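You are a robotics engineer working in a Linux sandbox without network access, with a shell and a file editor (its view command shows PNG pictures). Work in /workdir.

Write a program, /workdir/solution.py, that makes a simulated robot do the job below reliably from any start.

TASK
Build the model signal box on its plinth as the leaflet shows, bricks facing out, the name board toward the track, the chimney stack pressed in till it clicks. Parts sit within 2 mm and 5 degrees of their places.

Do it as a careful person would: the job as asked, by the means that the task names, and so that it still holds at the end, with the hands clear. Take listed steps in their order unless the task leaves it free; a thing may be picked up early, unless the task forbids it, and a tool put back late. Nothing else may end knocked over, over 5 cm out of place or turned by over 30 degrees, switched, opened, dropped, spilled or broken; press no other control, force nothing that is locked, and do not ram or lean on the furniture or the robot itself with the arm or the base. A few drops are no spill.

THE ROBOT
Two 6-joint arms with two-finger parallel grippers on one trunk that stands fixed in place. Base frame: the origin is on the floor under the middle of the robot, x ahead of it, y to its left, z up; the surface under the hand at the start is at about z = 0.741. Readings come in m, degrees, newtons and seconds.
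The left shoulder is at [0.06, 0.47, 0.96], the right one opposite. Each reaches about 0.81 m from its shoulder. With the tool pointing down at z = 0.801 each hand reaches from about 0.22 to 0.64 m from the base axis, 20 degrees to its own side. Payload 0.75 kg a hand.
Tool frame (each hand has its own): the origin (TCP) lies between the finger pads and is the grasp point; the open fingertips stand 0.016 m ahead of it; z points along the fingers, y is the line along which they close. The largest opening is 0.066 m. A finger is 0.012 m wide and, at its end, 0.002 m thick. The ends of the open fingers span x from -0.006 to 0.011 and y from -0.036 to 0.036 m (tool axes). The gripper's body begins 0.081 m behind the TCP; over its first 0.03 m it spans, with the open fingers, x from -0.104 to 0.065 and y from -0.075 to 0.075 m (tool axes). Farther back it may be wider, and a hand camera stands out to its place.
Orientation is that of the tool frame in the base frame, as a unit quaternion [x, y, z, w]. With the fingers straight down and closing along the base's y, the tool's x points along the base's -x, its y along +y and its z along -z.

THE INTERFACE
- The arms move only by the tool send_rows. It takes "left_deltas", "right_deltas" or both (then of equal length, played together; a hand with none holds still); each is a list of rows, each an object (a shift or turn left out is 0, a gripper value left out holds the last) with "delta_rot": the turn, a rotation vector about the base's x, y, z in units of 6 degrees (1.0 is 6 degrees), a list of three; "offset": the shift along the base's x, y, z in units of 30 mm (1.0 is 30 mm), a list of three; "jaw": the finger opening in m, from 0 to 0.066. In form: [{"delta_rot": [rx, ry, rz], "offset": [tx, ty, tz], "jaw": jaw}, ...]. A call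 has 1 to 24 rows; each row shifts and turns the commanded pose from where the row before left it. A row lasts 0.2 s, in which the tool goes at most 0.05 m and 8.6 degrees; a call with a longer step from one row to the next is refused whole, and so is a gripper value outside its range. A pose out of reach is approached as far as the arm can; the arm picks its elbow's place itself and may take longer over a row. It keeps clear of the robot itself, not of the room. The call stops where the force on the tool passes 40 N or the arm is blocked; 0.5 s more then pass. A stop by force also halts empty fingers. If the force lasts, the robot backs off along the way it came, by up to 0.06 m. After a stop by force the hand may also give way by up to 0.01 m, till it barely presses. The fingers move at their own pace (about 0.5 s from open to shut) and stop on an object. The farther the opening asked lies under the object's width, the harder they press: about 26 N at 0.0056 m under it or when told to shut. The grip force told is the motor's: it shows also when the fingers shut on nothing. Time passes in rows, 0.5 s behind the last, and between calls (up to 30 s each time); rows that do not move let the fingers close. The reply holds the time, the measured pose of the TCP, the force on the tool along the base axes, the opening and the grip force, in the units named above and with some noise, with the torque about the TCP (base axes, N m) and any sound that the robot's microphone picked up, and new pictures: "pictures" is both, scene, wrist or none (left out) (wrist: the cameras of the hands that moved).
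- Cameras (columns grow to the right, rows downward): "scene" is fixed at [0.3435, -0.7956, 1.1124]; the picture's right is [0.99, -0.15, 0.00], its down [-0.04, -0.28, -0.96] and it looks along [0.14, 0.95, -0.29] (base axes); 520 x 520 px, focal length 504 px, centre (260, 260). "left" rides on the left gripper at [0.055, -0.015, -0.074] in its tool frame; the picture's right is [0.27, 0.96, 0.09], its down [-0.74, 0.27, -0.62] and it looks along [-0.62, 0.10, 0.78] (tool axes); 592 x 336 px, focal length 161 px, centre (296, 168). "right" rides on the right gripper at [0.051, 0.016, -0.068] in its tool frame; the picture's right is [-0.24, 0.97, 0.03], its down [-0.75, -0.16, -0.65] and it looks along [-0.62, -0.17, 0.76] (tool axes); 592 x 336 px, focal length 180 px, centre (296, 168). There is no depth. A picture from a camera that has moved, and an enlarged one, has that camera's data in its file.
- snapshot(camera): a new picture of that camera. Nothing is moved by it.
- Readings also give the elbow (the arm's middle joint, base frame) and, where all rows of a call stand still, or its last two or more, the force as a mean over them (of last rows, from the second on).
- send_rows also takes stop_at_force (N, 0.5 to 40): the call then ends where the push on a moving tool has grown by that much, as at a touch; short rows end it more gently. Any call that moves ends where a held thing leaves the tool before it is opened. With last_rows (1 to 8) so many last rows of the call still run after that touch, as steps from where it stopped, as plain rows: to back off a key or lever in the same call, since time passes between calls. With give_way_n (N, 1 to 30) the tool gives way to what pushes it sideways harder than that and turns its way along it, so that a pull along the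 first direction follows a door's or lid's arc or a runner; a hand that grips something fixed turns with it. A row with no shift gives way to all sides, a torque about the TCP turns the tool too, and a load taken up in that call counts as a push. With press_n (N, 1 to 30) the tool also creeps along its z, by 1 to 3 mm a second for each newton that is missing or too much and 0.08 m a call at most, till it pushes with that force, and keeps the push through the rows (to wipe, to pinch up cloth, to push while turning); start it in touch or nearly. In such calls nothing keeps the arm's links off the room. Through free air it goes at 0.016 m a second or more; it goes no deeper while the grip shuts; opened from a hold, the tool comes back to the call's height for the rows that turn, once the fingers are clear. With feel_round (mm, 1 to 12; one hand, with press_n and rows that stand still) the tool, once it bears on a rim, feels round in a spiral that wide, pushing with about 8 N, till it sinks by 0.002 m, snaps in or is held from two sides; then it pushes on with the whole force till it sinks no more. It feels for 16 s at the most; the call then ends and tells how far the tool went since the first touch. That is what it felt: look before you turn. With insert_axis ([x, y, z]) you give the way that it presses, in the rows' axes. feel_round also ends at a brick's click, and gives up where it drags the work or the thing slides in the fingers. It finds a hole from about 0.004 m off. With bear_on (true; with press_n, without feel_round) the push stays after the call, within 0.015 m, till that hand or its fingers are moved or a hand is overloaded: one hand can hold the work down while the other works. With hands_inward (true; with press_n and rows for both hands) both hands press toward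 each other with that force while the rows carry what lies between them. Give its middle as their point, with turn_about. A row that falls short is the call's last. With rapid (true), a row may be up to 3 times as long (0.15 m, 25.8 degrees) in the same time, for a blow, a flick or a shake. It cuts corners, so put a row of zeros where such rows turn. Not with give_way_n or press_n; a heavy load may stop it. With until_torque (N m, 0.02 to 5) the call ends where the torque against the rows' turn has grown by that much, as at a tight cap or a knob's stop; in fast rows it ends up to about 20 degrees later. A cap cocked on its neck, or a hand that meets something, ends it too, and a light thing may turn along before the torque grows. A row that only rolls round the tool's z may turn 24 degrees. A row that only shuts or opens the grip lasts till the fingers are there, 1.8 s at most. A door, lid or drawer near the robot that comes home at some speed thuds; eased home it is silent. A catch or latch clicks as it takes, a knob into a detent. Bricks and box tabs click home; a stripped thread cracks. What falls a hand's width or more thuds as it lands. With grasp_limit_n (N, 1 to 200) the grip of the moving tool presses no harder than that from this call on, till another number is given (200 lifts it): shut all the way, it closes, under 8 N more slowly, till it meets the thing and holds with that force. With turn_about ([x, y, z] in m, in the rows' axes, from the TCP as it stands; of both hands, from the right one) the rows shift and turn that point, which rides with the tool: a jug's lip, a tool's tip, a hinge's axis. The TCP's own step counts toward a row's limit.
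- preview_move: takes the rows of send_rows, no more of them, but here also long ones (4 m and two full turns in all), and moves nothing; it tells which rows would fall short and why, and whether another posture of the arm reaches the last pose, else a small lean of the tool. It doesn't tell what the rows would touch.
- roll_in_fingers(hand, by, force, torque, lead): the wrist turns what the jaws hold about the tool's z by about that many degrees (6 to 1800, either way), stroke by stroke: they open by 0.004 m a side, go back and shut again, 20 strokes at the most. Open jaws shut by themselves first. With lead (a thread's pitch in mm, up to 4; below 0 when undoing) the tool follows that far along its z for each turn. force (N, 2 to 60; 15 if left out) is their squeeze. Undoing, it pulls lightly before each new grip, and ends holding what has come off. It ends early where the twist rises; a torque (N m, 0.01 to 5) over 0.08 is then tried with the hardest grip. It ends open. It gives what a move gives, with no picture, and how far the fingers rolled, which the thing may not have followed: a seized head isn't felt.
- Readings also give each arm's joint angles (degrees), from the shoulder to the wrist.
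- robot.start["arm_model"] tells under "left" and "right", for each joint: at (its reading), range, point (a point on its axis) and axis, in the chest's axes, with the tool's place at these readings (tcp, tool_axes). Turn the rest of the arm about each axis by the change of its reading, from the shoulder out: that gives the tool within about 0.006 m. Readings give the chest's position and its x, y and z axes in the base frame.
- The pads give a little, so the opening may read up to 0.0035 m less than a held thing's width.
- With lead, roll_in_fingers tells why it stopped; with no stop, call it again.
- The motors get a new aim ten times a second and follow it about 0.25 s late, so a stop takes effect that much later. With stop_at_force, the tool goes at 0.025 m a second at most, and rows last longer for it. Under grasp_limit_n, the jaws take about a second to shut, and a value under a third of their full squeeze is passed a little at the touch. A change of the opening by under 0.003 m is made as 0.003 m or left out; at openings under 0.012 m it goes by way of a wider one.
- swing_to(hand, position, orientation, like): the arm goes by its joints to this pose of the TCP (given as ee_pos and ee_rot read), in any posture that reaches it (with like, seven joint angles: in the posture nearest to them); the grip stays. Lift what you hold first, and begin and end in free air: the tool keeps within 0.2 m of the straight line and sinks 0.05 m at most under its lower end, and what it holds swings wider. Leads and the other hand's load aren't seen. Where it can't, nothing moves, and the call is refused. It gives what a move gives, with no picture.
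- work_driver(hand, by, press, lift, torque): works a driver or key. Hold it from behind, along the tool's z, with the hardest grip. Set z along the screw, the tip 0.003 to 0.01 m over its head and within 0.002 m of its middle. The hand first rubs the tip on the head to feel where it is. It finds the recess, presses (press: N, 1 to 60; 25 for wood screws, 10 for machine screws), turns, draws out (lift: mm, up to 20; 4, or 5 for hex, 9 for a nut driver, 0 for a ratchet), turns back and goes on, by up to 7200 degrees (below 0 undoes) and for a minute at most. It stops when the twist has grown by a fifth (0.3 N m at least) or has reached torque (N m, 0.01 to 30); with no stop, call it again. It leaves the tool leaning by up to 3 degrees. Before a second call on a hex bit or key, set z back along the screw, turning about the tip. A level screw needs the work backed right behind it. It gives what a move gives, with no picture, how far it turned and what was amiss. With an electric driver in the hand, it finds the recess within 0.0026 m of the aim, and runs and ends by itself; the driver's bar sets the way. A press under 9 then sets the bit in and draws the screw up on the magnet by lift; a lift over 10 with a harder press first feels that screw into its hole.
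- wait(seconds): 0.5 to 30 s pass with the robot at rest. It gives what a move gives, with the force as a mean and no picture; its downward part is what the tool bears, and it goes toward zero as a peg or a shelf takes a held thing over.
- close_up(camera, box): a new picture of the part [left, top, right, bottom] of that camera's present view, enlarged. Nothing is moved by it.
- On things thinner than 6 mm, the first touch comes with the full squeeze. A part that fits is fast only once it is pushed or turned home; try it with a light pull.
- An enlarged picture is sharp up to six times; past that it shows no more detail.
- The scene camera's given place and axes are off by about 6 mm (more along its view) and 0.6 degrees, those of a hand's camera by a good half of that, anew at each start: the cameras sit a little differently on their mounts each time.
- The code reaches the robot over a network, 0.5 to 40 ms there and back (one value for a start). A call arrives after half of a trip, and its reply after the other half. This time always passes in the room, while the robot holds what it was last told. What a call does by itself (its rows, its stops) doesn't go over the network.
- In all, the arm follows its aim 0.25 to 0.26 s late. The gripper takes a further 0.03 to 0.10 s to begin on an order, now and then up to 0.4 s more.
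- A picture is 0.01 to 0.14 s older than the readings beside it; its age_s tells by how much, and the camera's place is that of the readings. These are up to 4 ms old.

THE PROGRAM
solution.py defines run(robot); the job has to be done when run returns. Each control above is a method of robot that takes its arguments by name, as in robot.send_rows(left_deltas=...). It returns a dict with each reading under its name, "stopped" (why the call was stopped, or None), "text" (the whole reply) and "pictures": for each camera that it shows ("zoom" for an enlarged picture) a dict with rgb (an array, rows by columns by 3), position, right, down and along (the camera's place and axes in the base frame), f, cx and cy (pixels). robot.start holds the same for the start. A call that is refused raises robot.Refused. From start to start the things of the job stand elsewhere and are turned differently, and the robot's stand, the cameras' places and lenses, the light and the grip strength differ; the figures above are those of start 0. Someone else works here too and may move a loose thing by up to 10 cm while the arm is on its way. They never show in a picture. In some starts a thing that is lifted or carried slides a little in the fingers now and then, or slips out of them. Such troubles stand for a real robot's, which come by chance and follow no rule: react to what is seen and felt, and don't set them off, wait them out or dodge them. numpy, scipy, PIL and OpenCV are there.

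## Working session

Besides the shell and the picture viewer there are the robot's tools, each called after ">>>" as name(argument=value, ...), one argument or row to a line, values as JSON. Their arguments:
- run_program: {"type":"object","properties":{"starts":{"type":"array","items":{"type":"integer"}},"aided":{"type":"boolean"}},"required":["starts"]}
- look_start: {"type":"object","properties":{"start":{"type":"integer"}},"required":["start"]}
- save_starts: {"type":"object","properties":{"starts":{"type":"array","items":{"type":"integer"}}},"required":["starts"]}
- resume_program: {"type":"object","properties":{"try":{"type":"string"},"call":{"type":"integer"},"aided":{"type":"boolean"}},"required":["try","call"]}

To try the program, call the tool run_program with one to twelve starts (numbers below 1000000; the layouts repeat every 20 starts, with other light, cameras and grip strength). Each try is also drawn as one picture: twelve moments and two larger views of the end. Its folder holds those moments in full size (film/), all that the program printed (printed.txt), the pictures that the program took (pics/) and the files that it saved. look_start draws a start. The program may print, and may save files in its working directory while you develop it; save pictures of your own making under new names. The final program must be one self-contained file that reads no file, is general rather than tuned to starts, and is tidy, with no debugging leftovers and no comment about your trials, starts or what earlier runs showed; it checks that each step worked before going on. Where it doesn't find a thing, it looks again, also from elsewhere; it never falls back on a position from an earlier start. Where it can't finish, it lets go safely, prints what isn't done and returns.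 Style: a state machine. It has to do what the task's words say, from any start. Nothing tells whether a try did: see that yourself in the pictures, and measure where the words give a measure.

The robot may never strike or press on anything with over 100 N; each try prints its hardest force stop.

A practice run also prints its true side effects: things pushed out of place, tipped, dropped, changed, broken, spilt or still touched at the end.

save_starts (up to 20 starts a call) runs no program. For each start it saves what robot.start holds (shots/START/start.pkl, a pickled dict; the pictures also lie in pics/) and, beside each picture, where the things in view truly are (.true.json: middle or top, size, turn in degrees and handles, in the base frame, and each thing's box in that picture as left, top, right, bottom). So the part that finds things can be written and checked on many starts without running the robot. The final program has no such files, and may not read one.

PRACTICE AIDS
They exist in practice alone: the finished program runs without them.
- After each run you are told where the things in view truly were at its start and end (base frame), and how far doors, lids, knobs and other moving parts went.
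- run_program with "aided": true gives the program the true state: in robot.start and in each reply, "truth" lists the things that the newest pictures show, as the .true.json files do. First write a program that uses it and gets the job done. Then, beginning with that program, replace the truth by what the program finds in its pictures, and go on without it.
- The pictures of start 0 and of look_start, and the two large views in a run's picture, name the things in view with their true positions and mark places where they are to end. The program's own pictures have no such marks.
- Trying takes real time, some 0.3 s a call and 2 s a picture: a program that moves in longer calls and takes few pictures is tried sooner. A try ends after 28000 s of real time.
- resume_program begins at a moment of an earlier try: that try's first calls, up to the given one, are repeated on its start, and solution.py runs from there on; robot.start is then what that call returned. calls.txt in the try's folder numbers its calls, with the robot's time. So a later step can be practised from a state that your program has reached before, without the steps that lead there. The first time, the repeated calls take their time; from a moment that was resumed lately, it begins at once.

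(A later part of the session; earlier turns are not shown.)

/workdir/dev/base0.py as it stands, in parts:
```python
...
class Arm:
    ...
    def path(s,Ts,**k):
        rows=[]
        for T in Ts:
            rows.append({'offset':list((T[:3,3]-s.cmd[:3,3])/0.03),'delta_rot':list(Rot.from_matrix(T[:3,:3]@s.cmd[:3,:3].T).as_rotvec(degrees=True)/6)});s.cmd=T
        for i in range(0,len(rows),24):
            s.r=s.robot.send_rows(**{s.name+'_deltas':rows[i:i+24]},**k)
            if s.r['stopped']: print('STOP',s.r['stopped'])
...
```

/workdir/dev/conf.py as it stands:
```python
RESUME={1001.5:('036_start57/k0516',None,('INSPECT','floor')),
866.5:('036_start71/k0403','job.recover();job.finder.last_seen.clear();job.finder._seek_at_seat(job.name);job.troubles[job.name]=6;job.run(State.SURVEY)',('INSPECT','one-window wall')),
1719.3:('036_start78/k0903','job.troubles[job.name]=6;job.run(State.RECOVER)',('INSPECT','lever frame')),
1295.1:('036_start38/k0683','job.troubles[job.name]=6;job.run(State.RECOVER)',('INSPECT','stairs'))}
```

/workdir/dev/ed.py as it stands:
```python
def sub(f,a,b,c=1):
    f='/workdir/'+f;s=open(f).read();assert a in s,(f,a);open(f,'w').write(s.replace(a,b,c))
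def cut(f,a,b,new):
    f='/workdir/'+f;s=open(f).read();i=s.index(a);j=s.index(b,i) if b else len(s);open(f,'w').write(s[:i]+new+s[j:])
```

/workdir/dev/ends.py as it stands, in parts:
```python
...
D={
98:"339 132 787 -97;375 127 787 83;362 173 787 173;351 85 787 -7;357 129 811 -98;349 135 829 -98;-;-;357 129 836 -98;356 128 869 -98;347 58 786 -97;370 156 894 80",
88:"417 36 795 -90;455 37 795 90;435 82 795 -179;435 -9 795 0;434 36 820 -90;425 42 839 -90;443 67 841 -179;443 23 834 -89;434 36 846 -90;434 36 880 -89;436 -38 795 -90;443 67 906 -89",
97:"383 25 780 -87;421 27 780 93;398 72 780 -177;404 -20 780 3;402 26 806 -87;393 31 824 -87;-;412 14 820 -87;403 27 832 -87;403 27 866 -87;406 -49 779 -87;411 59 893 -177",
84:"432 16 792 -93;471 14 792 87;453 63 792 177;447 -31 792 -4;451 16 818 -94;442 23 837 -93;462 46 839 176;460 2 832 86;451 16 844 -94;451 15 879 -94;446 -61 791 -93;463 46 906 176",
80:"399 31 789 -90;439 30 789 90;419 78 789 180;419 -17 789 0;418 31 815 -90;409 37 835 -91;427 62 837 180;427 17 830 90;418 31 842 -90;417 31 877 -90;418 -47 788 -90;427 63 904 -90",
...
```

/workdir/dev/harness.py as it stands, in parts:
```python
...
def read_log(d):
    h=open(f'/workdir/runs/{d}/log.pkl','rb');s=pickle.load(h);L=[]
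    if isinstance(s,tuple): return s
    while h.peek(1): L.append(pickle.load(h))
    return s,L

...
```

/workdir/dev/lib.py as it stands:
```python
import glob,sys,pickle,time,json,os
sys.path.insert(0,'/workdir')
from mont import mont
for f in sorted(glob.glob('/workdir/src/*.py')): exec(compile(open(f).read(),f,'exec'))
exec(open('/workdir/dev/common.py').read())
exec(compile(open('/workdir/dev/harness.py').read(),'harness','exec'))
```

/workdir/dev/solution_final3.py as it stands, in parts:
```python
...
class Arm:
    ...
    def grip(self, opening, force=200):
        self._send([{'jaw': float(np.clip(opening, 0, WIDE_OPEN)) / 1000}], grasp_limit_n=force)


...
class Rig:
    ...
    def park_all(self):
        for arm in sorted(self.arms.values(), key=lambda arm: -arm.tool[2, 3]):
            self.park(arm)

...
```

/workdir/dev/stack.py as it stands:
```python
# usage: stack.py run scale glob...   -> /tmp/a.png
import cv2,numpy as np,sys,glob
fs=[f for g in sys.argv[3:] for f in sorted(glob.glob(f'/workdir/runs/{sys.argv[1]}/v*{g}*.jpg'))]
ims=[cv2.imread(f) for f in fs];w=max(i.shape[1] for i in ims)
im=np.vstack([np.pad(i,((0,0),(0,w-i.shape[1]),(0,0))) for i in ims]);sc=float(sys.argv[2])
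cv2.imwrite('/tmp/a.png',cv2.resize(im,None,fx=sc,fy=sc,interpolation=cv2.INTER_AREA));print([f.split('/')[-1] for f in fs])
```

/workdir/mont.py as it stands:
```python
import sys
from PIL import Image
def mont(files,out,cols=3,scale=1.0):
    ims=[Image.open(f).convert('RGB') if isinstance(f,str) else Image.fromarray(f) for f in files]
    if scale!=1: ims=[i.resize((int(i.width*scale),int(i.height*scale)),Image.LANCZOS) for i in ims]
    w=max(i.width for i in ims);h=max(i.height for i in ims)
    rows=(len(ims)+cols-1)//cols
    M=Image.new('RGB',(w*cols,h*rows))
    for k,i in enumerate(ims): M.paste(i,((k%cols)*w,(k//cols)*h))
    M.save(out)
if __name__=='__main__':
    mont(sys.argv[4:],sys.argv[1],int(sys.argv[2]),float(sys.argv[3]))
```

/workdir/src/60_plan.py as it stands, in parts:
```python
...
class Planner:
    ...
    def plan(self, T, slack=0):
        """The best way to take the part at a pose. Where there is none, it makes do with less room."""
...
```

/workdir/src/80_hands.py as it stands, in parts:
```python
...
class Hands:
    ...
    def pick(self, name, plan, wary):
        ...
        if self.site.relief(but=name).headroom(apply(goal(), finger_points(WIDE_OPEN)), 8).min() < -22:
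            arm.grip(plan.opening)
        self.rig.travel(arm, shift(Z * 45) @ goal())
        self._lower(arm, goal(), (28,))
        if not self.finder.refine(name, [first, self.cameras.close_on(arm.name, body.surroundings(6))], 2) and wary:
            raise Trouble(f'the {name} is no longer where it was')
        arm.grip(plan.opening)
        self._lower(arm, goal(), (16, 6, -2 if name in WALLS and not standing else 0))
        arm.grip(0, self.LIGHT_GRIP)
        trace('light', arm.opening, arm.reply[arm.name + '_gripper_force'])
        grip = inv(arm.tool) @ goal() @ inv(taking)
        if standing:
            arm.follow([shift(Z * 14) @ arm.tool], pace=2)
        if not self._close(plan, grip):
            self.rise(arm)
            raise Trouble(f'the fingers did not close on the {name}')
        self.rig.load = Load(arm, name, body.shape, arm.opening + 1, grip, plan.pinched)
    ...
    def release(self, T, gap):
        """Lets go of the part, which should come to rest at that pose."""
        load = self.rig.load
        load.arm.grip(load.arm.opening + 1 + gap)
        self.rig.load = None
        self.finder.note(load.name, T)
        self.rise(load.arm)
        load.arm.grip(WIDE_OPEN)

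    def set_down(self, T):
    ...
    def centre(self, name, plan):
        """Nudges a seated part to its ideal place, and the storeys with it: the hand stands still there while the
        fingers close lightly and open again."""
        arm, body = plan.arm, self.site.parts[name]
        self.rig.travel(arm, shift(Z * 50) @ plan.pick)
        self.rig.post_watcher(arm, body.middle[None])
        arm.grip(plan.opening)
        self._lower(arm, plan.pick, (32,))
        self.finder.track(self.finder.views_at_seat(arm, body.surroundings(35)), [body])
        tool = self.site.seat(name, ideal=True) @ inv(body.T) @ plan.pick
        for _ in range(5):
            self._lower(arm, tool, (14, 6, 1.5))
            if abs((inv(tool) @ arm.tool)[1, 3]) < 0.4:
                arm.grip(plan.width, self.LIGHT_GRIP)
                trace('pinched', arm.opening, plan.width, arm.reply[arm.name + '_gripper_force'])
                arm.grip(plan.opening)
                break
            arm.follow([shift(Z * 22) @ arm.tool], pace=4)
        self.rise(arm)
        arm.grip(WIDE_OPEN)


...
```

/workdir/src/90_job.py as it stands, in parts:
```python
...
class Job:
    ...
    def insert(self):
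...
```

```bash
cd /workdir/dev && export OMP_NUM_THREADS=1 && ls -la ../runs/044_start91/log.pkl; cat > t62.py <<'E'
from lib import *
s,L=read_log(sys.argv[1])
for n,k,a,r in L:
    if int(sys.argv[2])<=n<=int(sys.argv[3]) and k=='send_rows':
        h=[x for x in a if x.endswith('deltas')][0][:-7];rows=a[h+'_deltas']
        print(n,h,len(rows),rows[0].get('jaw'),a.get('grasp_limit_n'),r['right_grip_width'],r['right_gripper_force'],r['right_ee_pos'],r['right_ft_force'],r.get('heard') or '')
E
python t62.py 044_start91 1259 1296; python stack.py 044_start91 0.6 1269 1306 1350
```

```text
-rw-r--r-- 1 agent agent 221553212 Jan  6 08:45 ../runs/044_start91/log.pkl
1259 right 9 None None 0.036 0.1 [0.3937, -0.084, 0.9194] [0.6, 1.5, 4.5] 
1260 right 9 None None 0.036 0.0 [0.3931, -0.0824, 0.9097] [1.5, 2.0, 4.8] 
1261 right 5 None None 0.036 0.1 [0.3941, -0.0834, 0.9064] [5.0, 5.5, 3.0] 
1262 right 1 0.011709910980410666 4 0.0116 9.1 [0.3924, -0.0834, 0.9043] [1.8, 2.9, 0.7] 
1263 right 1 0.03570991098041067 200 0.0354 0.0 [0.3929, -0.0835, 0.9043] [3.1, 3.3, -0.3] 
1264 right 8 None None 0.0354 0.1 [0.3929, -0.0836, 0.929] [1.5, 2.2, -6.7] 
1265 right 7 None None 0.0354 0.0 [0.3934, -0.0837, 0.9737] [0.6, 1.2, -5.4] 
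1266 right 1 0.066 200 0.066 0.1 [0.3939, -0.083, 0.9775] [13.4, 15.2, 3.6] 
1270 left 24 None None 0.066 0.1 [0.3939, -0.083, 0.9775] [13.1, 15.3, 2.8] 
1271 left 7 None None 0.066 0.0 [0.3939, -0.083, 0.9775] [12.1, 15.3, 3.4] 
1272 right 24 None None 0.066 0.0 [0.3958, -0.0848, 0.9648] [9.7, 10.7, 0.6] 
1273 right 22 None None 0.066 0.0 [0.3972, -0.0865, 0.9539] [5.0, 5.6, 0.1] 
1274 left 24 None None 0.066 0.0 [0.3972, -0.0865, 0.9539] [5.3, 5.8, 0.6] 
1275 left 6 None None 0.066 0.0 [0.3972, -0.0865, 0.9539] [5.6, 5.7, 1.3] 
1276 right 1 0.03570991098041067 200 0.036 0.1 [0.3973, -0.0864, 0.9539] [6.2, 7.6, 1.6] 
1277 right 9 None None 0.036 0.0 [0.3969, -0.0875, 0.9336] [2.5, 2.8, 4.2] 
1281 right 9 None None 0.036 0.0 [0.3977, -0.0874, 0.9195] [1.5, 1.0, 4.9] 
1282 right 9 None None 0.036 0.2 [0.3962, -0.0883, 0.9092] [2.7, 1.1, 4.5] 
1283 right 5 None None 0.036 0.1 [0.396, -0.0881, 0.9062] [0.6, 2.0, 3.9] 
1284 right 8 None None 0.036 0.0 [0.3955, -0.0883, 0.9278] [0.6, 1.4, -6.8] 
1285 right 8 None None 0.036 0.1 [0.3961, -0.088, 0.9175] [0.9, 0.3, 4.1] 
1286 right 7 None None 0.036 0.0 [0.3951, -0.0888, 0.9087] [-5.0, -5.2, 1.1] 
1287 right 5 None None 0.036 0.0 [0.3966, -0.0877, 0.9046] [1.8, 2.4, 3.8] 
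1288 right 1 0.011709910980410666 4 0.0122 0.2 [0.3965, -0.0886, 0.9033] [-7.1, -7.4, -2.4] 
1289 left 24 None None 0.0122 0.1 [0.3965, -0.0886, 0.9033] [-5.1, -5.1, -1.6] 
1290 left 6 None None 0.0122 0.1 [0.3965, -0.0886, 0.9033] [-5.5, -6.6, -1.6] 
1291 right 24 None None 0.0116 32.2 [0.3517, -0.4142, 1.2142] [6.5, 1.3, 6.0] 
1292 right 5 None None 0.0116 33.0 [0.3517, -0.4143, 1.213] [-0.7, -0.8, 0.5] 
1293 left 1 0.066 200 0.0116 33.1 [0.3517, -0.4143, 1.213] [-2.5, -0.3, -0.3] 
1294 right 1 0.066 200 0.066 0.0 [0.3517, -0.4142, 1.2125] [-2.3, 0.1, -4.5] thud, thud
['v1269_seated.jpg', 'v1306_seated.jpg', 'v1350_seated.jpg']
```

```bash
cd /workdir && export OMP_NUM_THREADS=1 && python - <<'E'
import sys
sys.path.insert(0,'/workdir/dev')
from ed import *
sub('src/80_hands.py',"arm.grip(plan.width, self.LIGHT_GRIP)","arm.grip(0, self.LIGHT_GRIP)")
sub('src/90_job.py',"6, 1.3 ","6, 1.4 ")
sub('src/90_job.py','''            self.rig.load = None
        self.rig.park_all()
''','''            self.rig.load = None
        for arm in self.rig.arms.values():
            arm.grip(arm.opening + 12)    # so that it takes nothing along
        self.rig.park_all()
''')
E
grep -E "=====|STATE|TROUBLE|measure|grip vs|carry|attempt" runs/044_start91/trace.txt | head -40 | cut -c1-130
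```

```text
#0 STATE CALIBRATE flue wall t 3 cpu 1 MB 99
#198 STATE SURVEY flue wall t 668 cpu 171 MB 451
#214 STATE INSPECT flue wall t 696 cpu 172 MB 451
#221 ===== flue wall right 3.97 lean 22.82 cant 2.89 [8.51 -0.00 35.44]
#221 STATE PICK flue wall t 711 cpu 175 MB 451
#241 measure 0.49 [0.41 0.56] 0.35 [-1.01 1.82 -1.32 5.36 0.07 0.97]
#241 grip vs plan [5.37 -0.62 -4.32 0.08 0.34 -0.83] askew 0.83 32.70
#241 STATE CARRY flue wall t 746 cpu 177 MB 451
#243 carry Way 1.02
#243 STATE INSERT flue wall t 749 cpu 178 MB 451
#247 -- attempt 0 (-1, 1) 0.00 3
#252 measure 0.39 [0.27 0.36 0.51] -0.02 [-2.39 0.55 0.75 -1.88 0.07 0.13]
#252 TROUBLE it is not clear how the flue wall lies in the fingers
#252 STATE RECOVER flue wall t 777 cpu 180 MB 451
#257 measure 0.44 [0.33 0.50] 0.01 [1.23 0.70 -0.34 3.95 -2.01 -0.28]
#257 STATE CARRY flue wall t 793 cpu 181 MB 451
#259 carry Way 1.02
#259 STATE INSERT flue wall t 796 cpu 182 MB 451
#264 -- attempt 0 (-1, 1) 0.00 3
#269 measure 0.40 [0.26 0.41 0.52] -0.02 [-2.38 1.68 0.36 2.75 -0.58 -1.21]
#269 TROUBLE it is not clear how the flue wall lies in the fingers
#269 STATE RECOVER flue wall t 826 cpu 185 MB 451
#274 measure 0.45 [0.49 0.41] 0.06 [1.04 2.80 0.86 2.11 1.29 9.18]
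#274 STATE CARRY flue wall t 835 cpu 186 MB 451
#276 carry Meeting 20.59
#276 STATE HAND_OVER flue wall t 879 cpu 226 MB 451
#282 measure 0.72 [0.69 0.73] 0.52 [-0.57 1.54 0.11 5.23 3.00 0.04]
#298 measure 0.82 [0.91 0.75] 0.38 [4.44 -0.30 0.63 0.02 0.44 0.00]
#298 STATE CARRY flue wall t 964 cpu 229 MB 451
#300 carry Meeting 9.21
#300 STATE HAND_OVER flue wall t 967 cpu 229 MB 451
#303 measure 0.85 [0.98 0.76] 0.17 [-0.09 -0.07 0.57 -0.13 0.00 -0.11]
#319 measure 0.91 [0.95 0.84] 0.41 [0.77 0.78 0.27 -0.14 -0.27 0.09]
#319 STATE CARRY flue wall t 1009 cpu 230 MB 451
#321 carry Way 0.17
#321 STATE INSERT flue wall t 1011 cpu 231 MB 451
#325 -- attempt 0 (-1, 1) 0.00 4
#330 measure 0.85 [0.88 0.80 0.86] 0.31 [-0.04 -0.20 0.24 0.21 0.02 0.27]
#343 measure 0.78 [0.77 0.79 0.75] 0.33 [0.01 0.20 0.25 0.00 0.27 1.01]
#348 measure 0.88 [0.83 0.89 0.88] 0.40 [-0.06 -0.28 0.22 0.11 -0.21 0.27]
```

```bash
cd /workdir/dev && python stack.py 044_start91 0.8 0221 023 0241 0252 0282; awk -F'[# ]' '$2>=214 && $2<=241' ../runs/044_start91/trace.txt | grep -vE "stock" | cut -c1-130; grep -E "measure|grip vs|=====" ../runs/035_start71/trace.txt | head -5 | cut -c1-130
```

```text
['v0221_examine.jpg', 'v0230_refine.jpg', 'v0241_held.jpg', 'v0252_held.jpg', 'v0282_held.jpg']
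#214 STATE INSPECT flue wall t 696 cpu 172 MB 451
#221 inspect flue wall flue wall 1.69 [0.23 0.41 0.38 0.37 0.13 -0.03]
#221 ===== flue wall right 3.97 lean 22.82 cant 2.89 [8.51 -0.00 35.44]
#221 STATE PICK flue wall t 711 cpu 175 MB 451
#227 refine flue wall 0.88 0.47 [-0.68 2.92 0.04 0.16 0.40 0.02]
#229 lower 28 [0.28 1.32 1.80 0.18 0.09 0.19] 3.80
#230 refine flue wall 0.73 0.44 [0.42 0.16 -0.34 0.12 -0.03 -0.00]
#232 lower 16 [-1.23 -0.77 -2.35 -0.49 0.41 0.22] 3.70
#233 lower 6 [0.50 1.32 4.03 0.15 -0.22 -0.01] -0.50
#234 lower 0 [-1.20 -3.11 -8.54 -0.43 0.10 -0.43] 1.00
#235 light 5.40 5.90
#237 closed 4.10 3.32
#241 measure 0.49 [0.41 0.56] 0.35 [-1.01 1.82 -1.32 5.36 0.07 0.97]
#241 grip vs plan [5.37 -0.62 -4.32 0.08 0.34 -0.83] askew 0.83 32.70
#241 STATE CARRY flue wall t 746 cpu 177 MB 451
#231 ===== flue wall right 3.91 lean 22.84 cant 2.35 [8.50 0.00 35.39]
#251 measure 0.82 [0.90 0.76] 0.21 [0.11 0.04 0.26 -0.26 0.24 0.49]
#251 grip vs plan [-2.03 0.29 -0.31 -0.17 0.11 -0.05] askew 0.18 21.30
#262 measure 0.87 [0.91 0.90 0.78] 0.24 [0.26 0.40 0.34 0.21 -0.10 -0.84]
#275 measure 0.81 [0.88 0.82 0.71] 0.22 [-0.09 0.02 0.30 0.72 0.19 -0.00]
```

View /tmp/a.png

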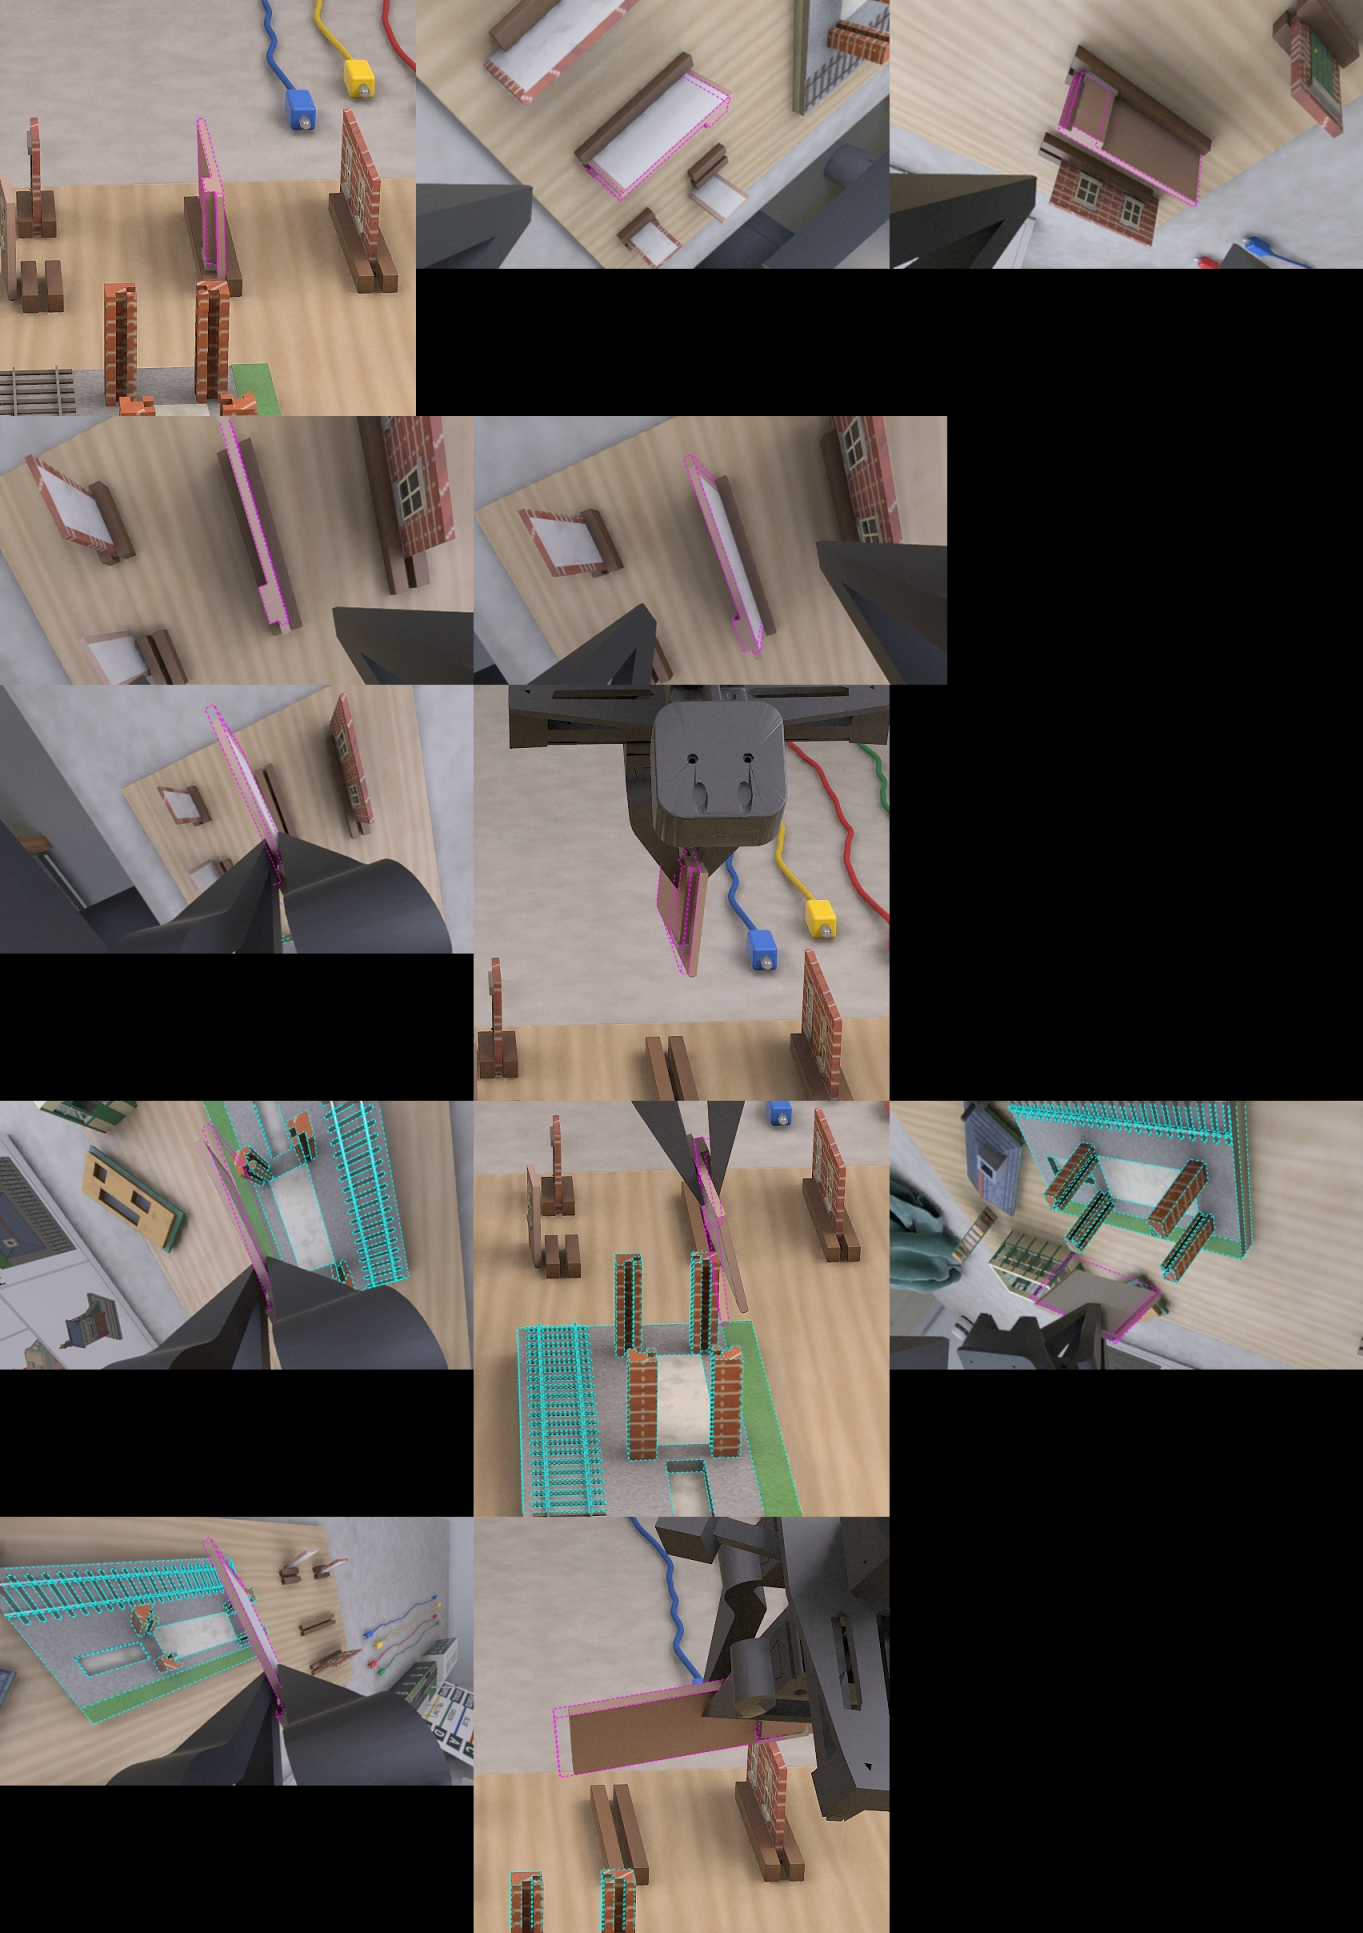

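```bash
cd /workdir/dev && export OMP_NUM_THREADS=1 && cat > t63.py <<'E'
from lib import *
s,L=read_log(sys.argv[1])
for n,k,a,r in L:
    if int(sys.argv[2])<=n<=int(sys.argv[3]) and k=='send_rows':
        h=[x for x in a if x.endswith('deltas')][0][:-7];rows=a[h+'_deltas']
        print(n,h,len(rows),np.round(np.sum([x.get('offset',[0,0,0]) for x in rows],0)*30,1),r[h+'_ee_pos'],r[h+'_ft_force'],r[h+'_joint angles'])
E
python t63.py 044_start91 228 239
```

```text
228 right 12 [20.6 38.  12.7] [0.4256, 0.081, 0.8452] [-11.2, -15.4, 0.2] [52.9, 63.7, 0.0, 28.1, 12.5, 69.2, 139.2]
229 right 8 [ -1.1  -1.3 -28.5] [0.4261, 0.082, 0.8241] [0.3, 0.7, 3.8] [52.9, 65.9, 0.0, 27.8, 12.6, 67.8, 139.0]
231 right 1 [0 0 0] [0.4257, 0.0809, 0.8194] [4.8, 6.2, 2.1] [52.9, 65.9, 0.0, 28.7, 12.7, 67.2, 138.8]
232 right 9 [  0.9  -0.8 -13.4] [0.4251, 0.0803, 0.8077] [-2.8, -2.2, 3.7] [52.9, 66.7, 0.0, 29.2, 12.7, 66.2, 138.5]
233 right 8 [2.2 3.1 5.3] [0.4266, 0.0823, 0.804] [7.1, 9.6, -0.5] [52.9, 66.6, 0.0, 30.2, 12.9, 64.4, 138.2]
234 right 9 [ -1.2  -3.1 -21.1] [0.4249, 0.0781, 0.7855] [0.8, 1.2, 1.0] [52.9, 66.9, 0.0, 33.1, 13.0, 62.0, 137.9]
235 right 1 [0 0 0] [0.4265, 0.0778, 0.788] [4.8, 5.8, 1.0] [52.8, 66.9, 0.0, 32.6, 12.9, 62.4, 138.4]
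236 right 10 [ 3.   1.1 30.8] [0.428, 0.0764, 0.8] [6.4, 8.1, -7.7] [52.7, 65.6, 0.0, 32.8, 12.3, 63.3, 139.1]
237 right 1 [0 0 0] [0.4283, 0.0769, 0.8031] [-0.4, -0.4, -5.8] [52.7, 65.0, 0.0, 33.5, 12.4, 62.9, 139.0]
238 right 8 [ 1.1 -2.  26.1] [0.4299, 0.0757, 0.8277] [10.4, 13.9, -5.4] [52.7, 62.7, 0.0, 33.4, 11.6, 64.7, 140.0]
239 right 7 [-2.3 -3.8 25.3] [0.4286, 0.074, 0.8619] [-6.1, -6.7, -3.3] [52.7, 62.8, 0.0, 26.5, 11.0, 72.6, 141.7]
```

```bash
cd /workdir && export OMP_NUM_THREADS=1 && python dev/final.py 2>&1 | tail -20; wc -l solution.py; diff solution.py dev/solution_final3.py | head -200
```

```text
once: ['__lt__', 'check', 'finish', 'give_up', 'insert', 'recover']
never loaded: [] ['__init__', '__lt__', 'carry', 'check', 'finish', 'give_up', 'insert', 'recover']
UNDEFINED tone
UNDEFINED side
UNDEFINED name
UNDEFINED x
UNDEFINED z
UNDEFINED y
UNDEFINED roll
UNDEFINED sideways
UNDEFINED forward
2806 lines; long: 0
2806 solution.py
1179,1180c1179,1180
<     def seat(self, name, ideal=False):
<         """Where a part belongs, going by where the part that holds it is; if ideal, by the plinth alone."""
---
>     def seat(self, name):
>         """Where a part belongs, going by where the part that holds it is."""
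1182,1183c1182,1183
<         parent = self.parts[part.parent].T if part.parent in self.built and not ideal else (
<             self.seat(part.parent, ideal) if part.parent in PARTS else self.plinth.T)
---
>         parent = self.parts[part.parent].T if part.parent in self.built else (
>             self.seat(part.parent) if part.parent in PARTS else self.plinth.T)
1186,1190d1185
<     def drift(self, name):
<         """How the plays of the storeys have shifted a seated part from its ideal place."""
<         body = self.parts[name]
<         return (body.middle - apply(self.seat(name, ideal=True), body.shape.middle)) * (1, 1, 0)
< 
1592,1596d1586
<     def pinch(self, T, direction):
<         """The best way to close the fingers on the part, as nearly as can be along that direction."""
<         aslant = 1 - np.abs((T @ self.grasps)[:, :3, 1] @ unit(direction))
<         return cheapest(self._picks(T, dict.fromkeys(self.arms, self.costs + 20 * aslant), self.SQUARE, 0))
< 
2474,2493d2463
<     def centre(self, name, plan):
<         """Nudges a seated part to its ideal place, and the storeys with it: the hand stands still there while the
<         fingers close lightly and open again."""
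<         arm, body = plan.arm, self.site.parts[name]
<         self.rig.travel(arm, shift(Z * 50) @ plan.pick)
<         self.rig.post_watcher(arm, body.middle[None])
<         arm.grip(plan.opening)
<         self._lower(arm, plan.pick, (32,))
<         self.finder.track(self.finder.views_at_seat(arm, body.surroundings(35)), [body])
<         tool = self.site.seat(name, ideal=True) @ inv(body.T) @ plan.pick
<         for _ in range(5):
<             self._lower(arm, tool, (14, 6, 1.5))
<             if abs((inv(tool) @ arm.tool)[1, 3]) < 0.4:
<                 arm.grip(0, self.LIGHT_GRIP)
<                 arm.grip(plan.opening)
<                 break
<             arm.follow([shift(Z * 22) @ arm.tool], pace=4)
<         self.rise(arm)
<         arm.grip(WIDE_OPEN)
< 
2609d2578
<     CENTRE = enum.auto()
2619d2587
<     MOST_FINISHES, MOST_DRIFT = 6, 1.4     # the drift in millimetres
2758,2769d2725
<         return State.CENTRE if self.fast else self._next_part()
< 
<     def centre(self):
<         """The push may have shifted each storey within its play. Where that adds up, the top is nudged back."""
<         site, name = self.site, self.name
<         self.finder.note(name, site.seat(name))
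<         drift = max(map(site.drift, (name, PARTS[name].parent)), key=np.linalg.norm)
<         if np.linalg.norm(drift) > self.MOST_DRIFT and self.finishes < self.MOST_FINISHES:
<             if plan := Planner(site, self.rig.arms.values(), name).pinch(site.seat(name), drift):
<                 self.hands.centre(name, plan)
<                 self.worker = plan.arm
<                 return State.CHECK
2788,2789d2743
<         for arm in self.rig.arms.values():
<             arm.grip(arm.opening + 12)    # so that it takes nothing along
```

```bash
cd /workdir && cp solution.py dev/solution_final4.py
```

```text
(no output)
```

>>> run_program(
  starts=[96],
)

```text
start 96: the program ran to its end; ended at 2467 s after 1270 calls; force stops 0; side effects: none; picture: runs/045_start96/film.png
truly, at the start (base frame, m): two-window wall middle [0.508, 0.29, 0.783], turned -86.0 degrees; flue wall middle [0.44, 0.285, 0.782], turned -86.0 degrees; door wall middle [0.364, 0.317, 0.783], turned -86.0 degrees; one-window wall middle [0.382, 0.249, 0.783], turned -95.0 degrees; socketed floor middle [0.576, -0.068, 0.768], turned -79.0 degrees; lever frame middle [0.383, -0.151, 0.777], turned -134.0 degrees; model stove middle [0.441, -0.202, 0.779], turned 154.0 degrees; model desk middle [0.291, 0.002, 0.762], turned -115.0 degrees; glazed cabin middle [0.573, 0.223, 0.784], turned -100.0 degrees; slate roof middle [0.468, -0.093, 0.776], turned -146.0 degrees; green stair unit middle [0.528, -0.187, 0.787], turned -152.0 degrees; brick chimney stack middle [0.273, 0.154, 0.756], turned 75.0 degrees; signal box plinth middle [0.414, 0.062, 0.789], turned -86.0 degrees; signal box kit board middle [0.454, 0.065, 0.759], turned -86.0 degrees; blue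 plug middle [0.494, 0.486, 0.756], turned 94.0 degrees; red plug middle [0.57, 0.492, 0.756], turned 94.0 degrees
truly, at the end (base frame, m): two-window wall middle [0.406, 0.079, 0.796], turned -87.0 degrees; flue wall middle [0.443, 0.08, 0.796], turned 93.0 degrees; door wall middle [0.421, 0.124, 0.796], turned -177.0 degrees; one-window wall middle [0.426, 0.034, 0.796], turned 3.0 degrees; socketed floor middle [0.424, 0.079, 0.82], turned -86.0 degrees; lever frame middle [0.415, 0.084, 0.839], turned -86.0 degrees; model stove middle [0.43, 0.109, 0.841], turned -86.0 degrees; model desk middle [0.433, 0.066, 0.834], turned -86.0 degrees; glazed cabin middle [0.424, 0.079, 0.846], turned -86.0 degrees; slate roof middle [0.424, 0.079, 0.879], turned -86.0 degrees; green stair unit middle [0.427, 0.007, 0.795], turned -87.0 degrees; brick chimney stack middle [0.431, 0.109, 0.905], turned 94.0 degrees
In place: flue wall
In place: two-window wall
In place: one-window wall
In place: door wall
In place: floor
In place: stairs
In place: desk
In place: stove
In place: lever frame
In place: cabin
In place: roof
In place: chimney
The signal box is built.
```

```bash
cd /workdir; cat dev/ends.py | head -70; tail -5 dev/ends_more.py | cut -c1-400
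```

```text
import numpy as np,sys
# order: two, flue, door, one, floor, levers, stove, desk, cabin, roof, stairs, chimney ; x y z yaw (mm, deg), '-' = hidden
D={
98:"339 132 787 -97;375 127 787 83;362 173 787 173;351 85 787 -7;357 129 811 -98;349 135 829 -98;-;-;357 129 836 -98;356 128 869 -98;347 58 786 -97;370 156 894 80",
88:"417 36 795 -90;455 37 795 90;435 82 795 -179;435 -9 795 0;434 36 820 -90;425 42 839 -90;443 67 841 -179;443 23 834 -89;434 36 846 -90;434 36 880 -89;436 -38 795 -90;443 67 906 -89",
97:"383 25 780 -87;421 27 780 93;398 72 780 -177;404 -20 780 3;402 26 806 -87;393 31 824 -87;-;412 14 820 -87;403 27 832 -87;403 27 866 -87;406 -49 779 -87;411 59 893 -177",
84:"432 16 792 -93;471 14 792 87;453 63 792 177;447 -31 792 -4;451 16 818 -94;442 23 837 -93;462 46 839 176;460 2 832 86;451 16 844 -94;451 15 879 -94;446 -61 791 -93;463 46 906 176",
80:"399 31 789 -90;439 30 789 90;419 78 789 180;419 -17 789 0;418 31 815 -90;409 37 835 -91;427 62 837 180;427 17 830 90;418 31 842 -90;417 31 877 -90;418 -47 788 -90;427 63 904 -90",
81:"429 46 787 -91;467 45 787 89;448 90 787 179;447 1 787 -1;448 45 812 -90;439 51 830 -89;456 76 833 -91;457 32 826 -91;448 45 837 -90;448 45 871 -90;447 -28 786 -91;457 75 897 90",
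82:"391 26 780 -96;429 22 780 84;414 70 780 174;404 -20 780 -6;408 24 805 -96;400 31 823 -96;420 54 826 -96;-;408 24 830 -96;408 24 864 -96;402 -48 779 -97;421 53 889 85",
83:"379 -68 780 -88;417 -66 780 92;396 -20 780 -178;399 -112 780 2;398 -66 806 -88;388 -61 824 -88;405 -35 827 2;407 -79 820 92;398 -66 832 -88;398 -66 866 -88;400 -141 780 -88;406 -34 892 -178",
85:"423 -12 795 -91;461 -13 795 89;442 33 795 179;440 -58 795 -1;441 -12 821 -91;432 -7 839 -91;450 18 842 -1;450 -26 835 -91;441 -13 847 -91;441 -13 881 -91;439 -87 795 -91;451 17 907 90",
86:"445 -50 793 -95;484 -53 793 85;467 -5 793 175;460 -98 793 -5;463 -52 818 -94;454 -46 837 -94;474 -21 840 -4;471 -66 833 -94;463 -52 845 -95;464 -52 880 -95;458 -127 792 -95;476 -21 906 176",
89:"444 11 779 -89;481 13 779 91;461 56 779 -178;463 -33 779 1;461 11 803 -89;452 17 822 -89;469 41 824 -89;470 -2 817 -89;461 12 829 -89;461 12 862 -89;463 -61 778 -88;470 42 887 91",
}
exec(open('ends_more.py').read()) if __import__('os').path.exists('ends_more.py') else 0
N='two flue door one floor levers stove desk cabin roof stairs chimney'.split()
# nominal box middles about the building's middle (x along track), turn, folds
M=np.array([(0,-18.45,37.85),(0,20.1,37.85),(-47.7,0,37.85),(47.45,0,37.85),(0,0,64),(-6,-9.5,83.5),(-32,9,86),(14,9.5,78.6),(0.2,-.5,91),(0,0,126.5),(77.5,0,37),(-32,10,153.2)])
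A=np.array([0,180,-90,90,0,0,0,0,0,0,0,0]);F=np.array([1,1,1,1,1,1,4,2,1,1,1,4])
for k,s in D.items():
    if len(sys.argv)>1 and str(k) not in sys.argv: continue
    r=s.split(';');ok=np.array([x!='-' for x in r]);P=np.array([x.split() for x in r if x!='-'],float);m=M[ok]
    th=np.median(((P[:4,3]-A[:4])+180)%360-180);c,sn=np.cos(np.radians(th)),np.sin(np.radians(th))
    m=m@np.array([[c,-sn,0],[sn,c,0],[0,0,1]]).T;m-=m[:4].mean(0);p=P[:,:3]-P[:4,:3].mean(0)
    sc=(m*p).sum()/(m*m).sum();e=np.linalg.norm(p-sc*m,axis=1);per=360/F[ok];a=np.abs((P[:,3]-th-A[ok]+per/2)%per-per/2)
    n=np.array(N)[ok];print(k,'scale %.3f worst %.1f mm (%s), %.0f deg (%s); hidden:'%(sc,e.max(),n[e.argmax()],a.max(),n[a.argmax()]),*np.array(N)[~ok])tail: cannot open 'dev/ends_more.py' for reading: No such file or directory
```

View /workdir/runs/045_start96/film.png

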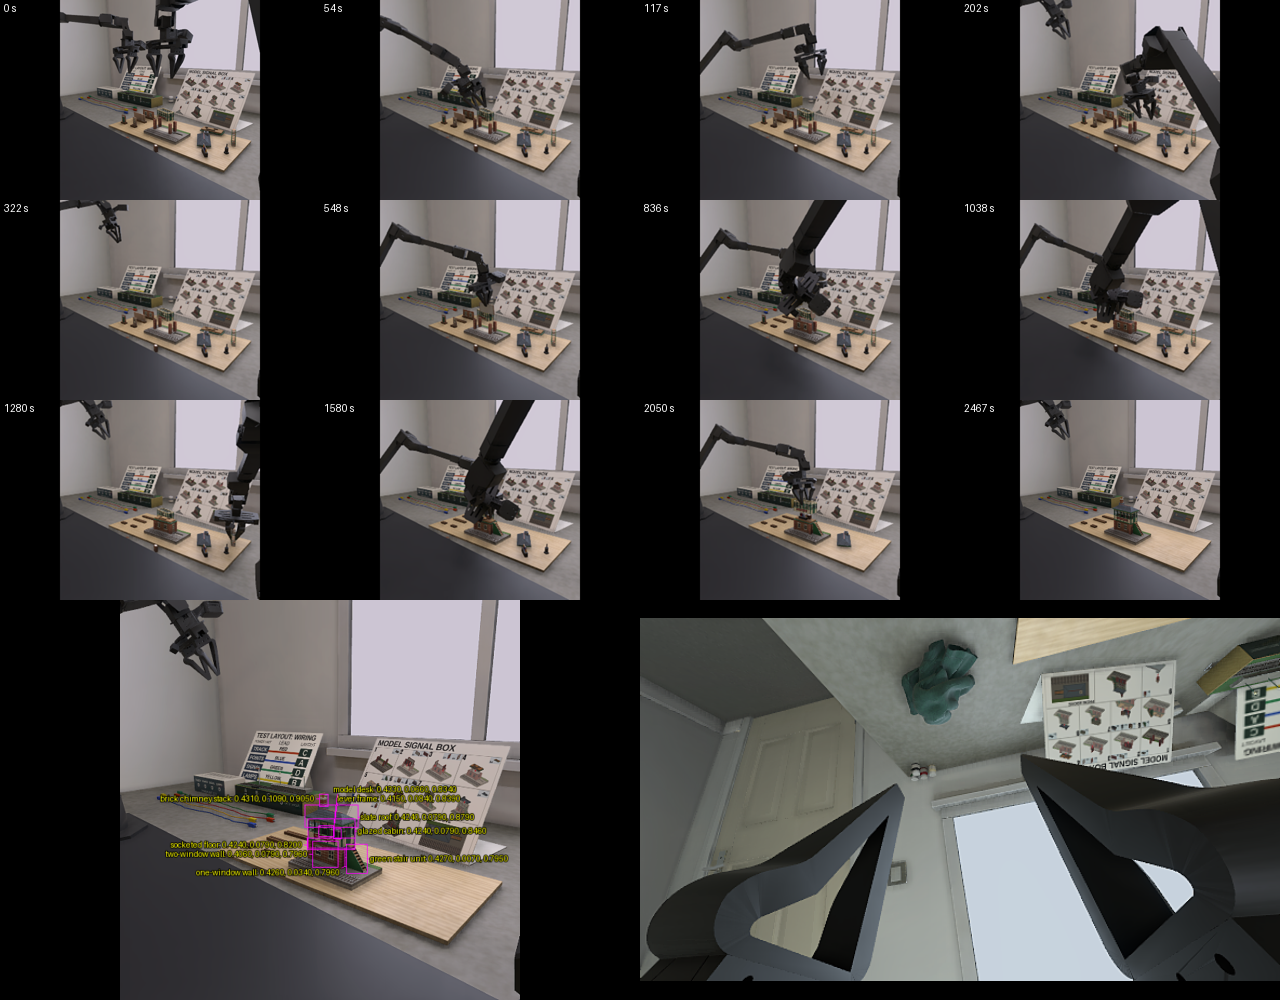

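```bash
cd /workdir/dev && cat > ends_more.py <<'E'
D.update({
96:"406 79 796 -87;443 80 796 93;421 124 796 -177;426 34 796 3;424 79 820 -86;415 84 839 -86;430 109 841 -86;433 66 834 -86;424 79 846 -86;424 79 879 -86;427 7 795 -87;431 109 905 94",
})
E
python ends.py 96
```

```text
96 scale 0.939 worst 1.1 mm (chimney), 1 deg (floor); hidden:
```

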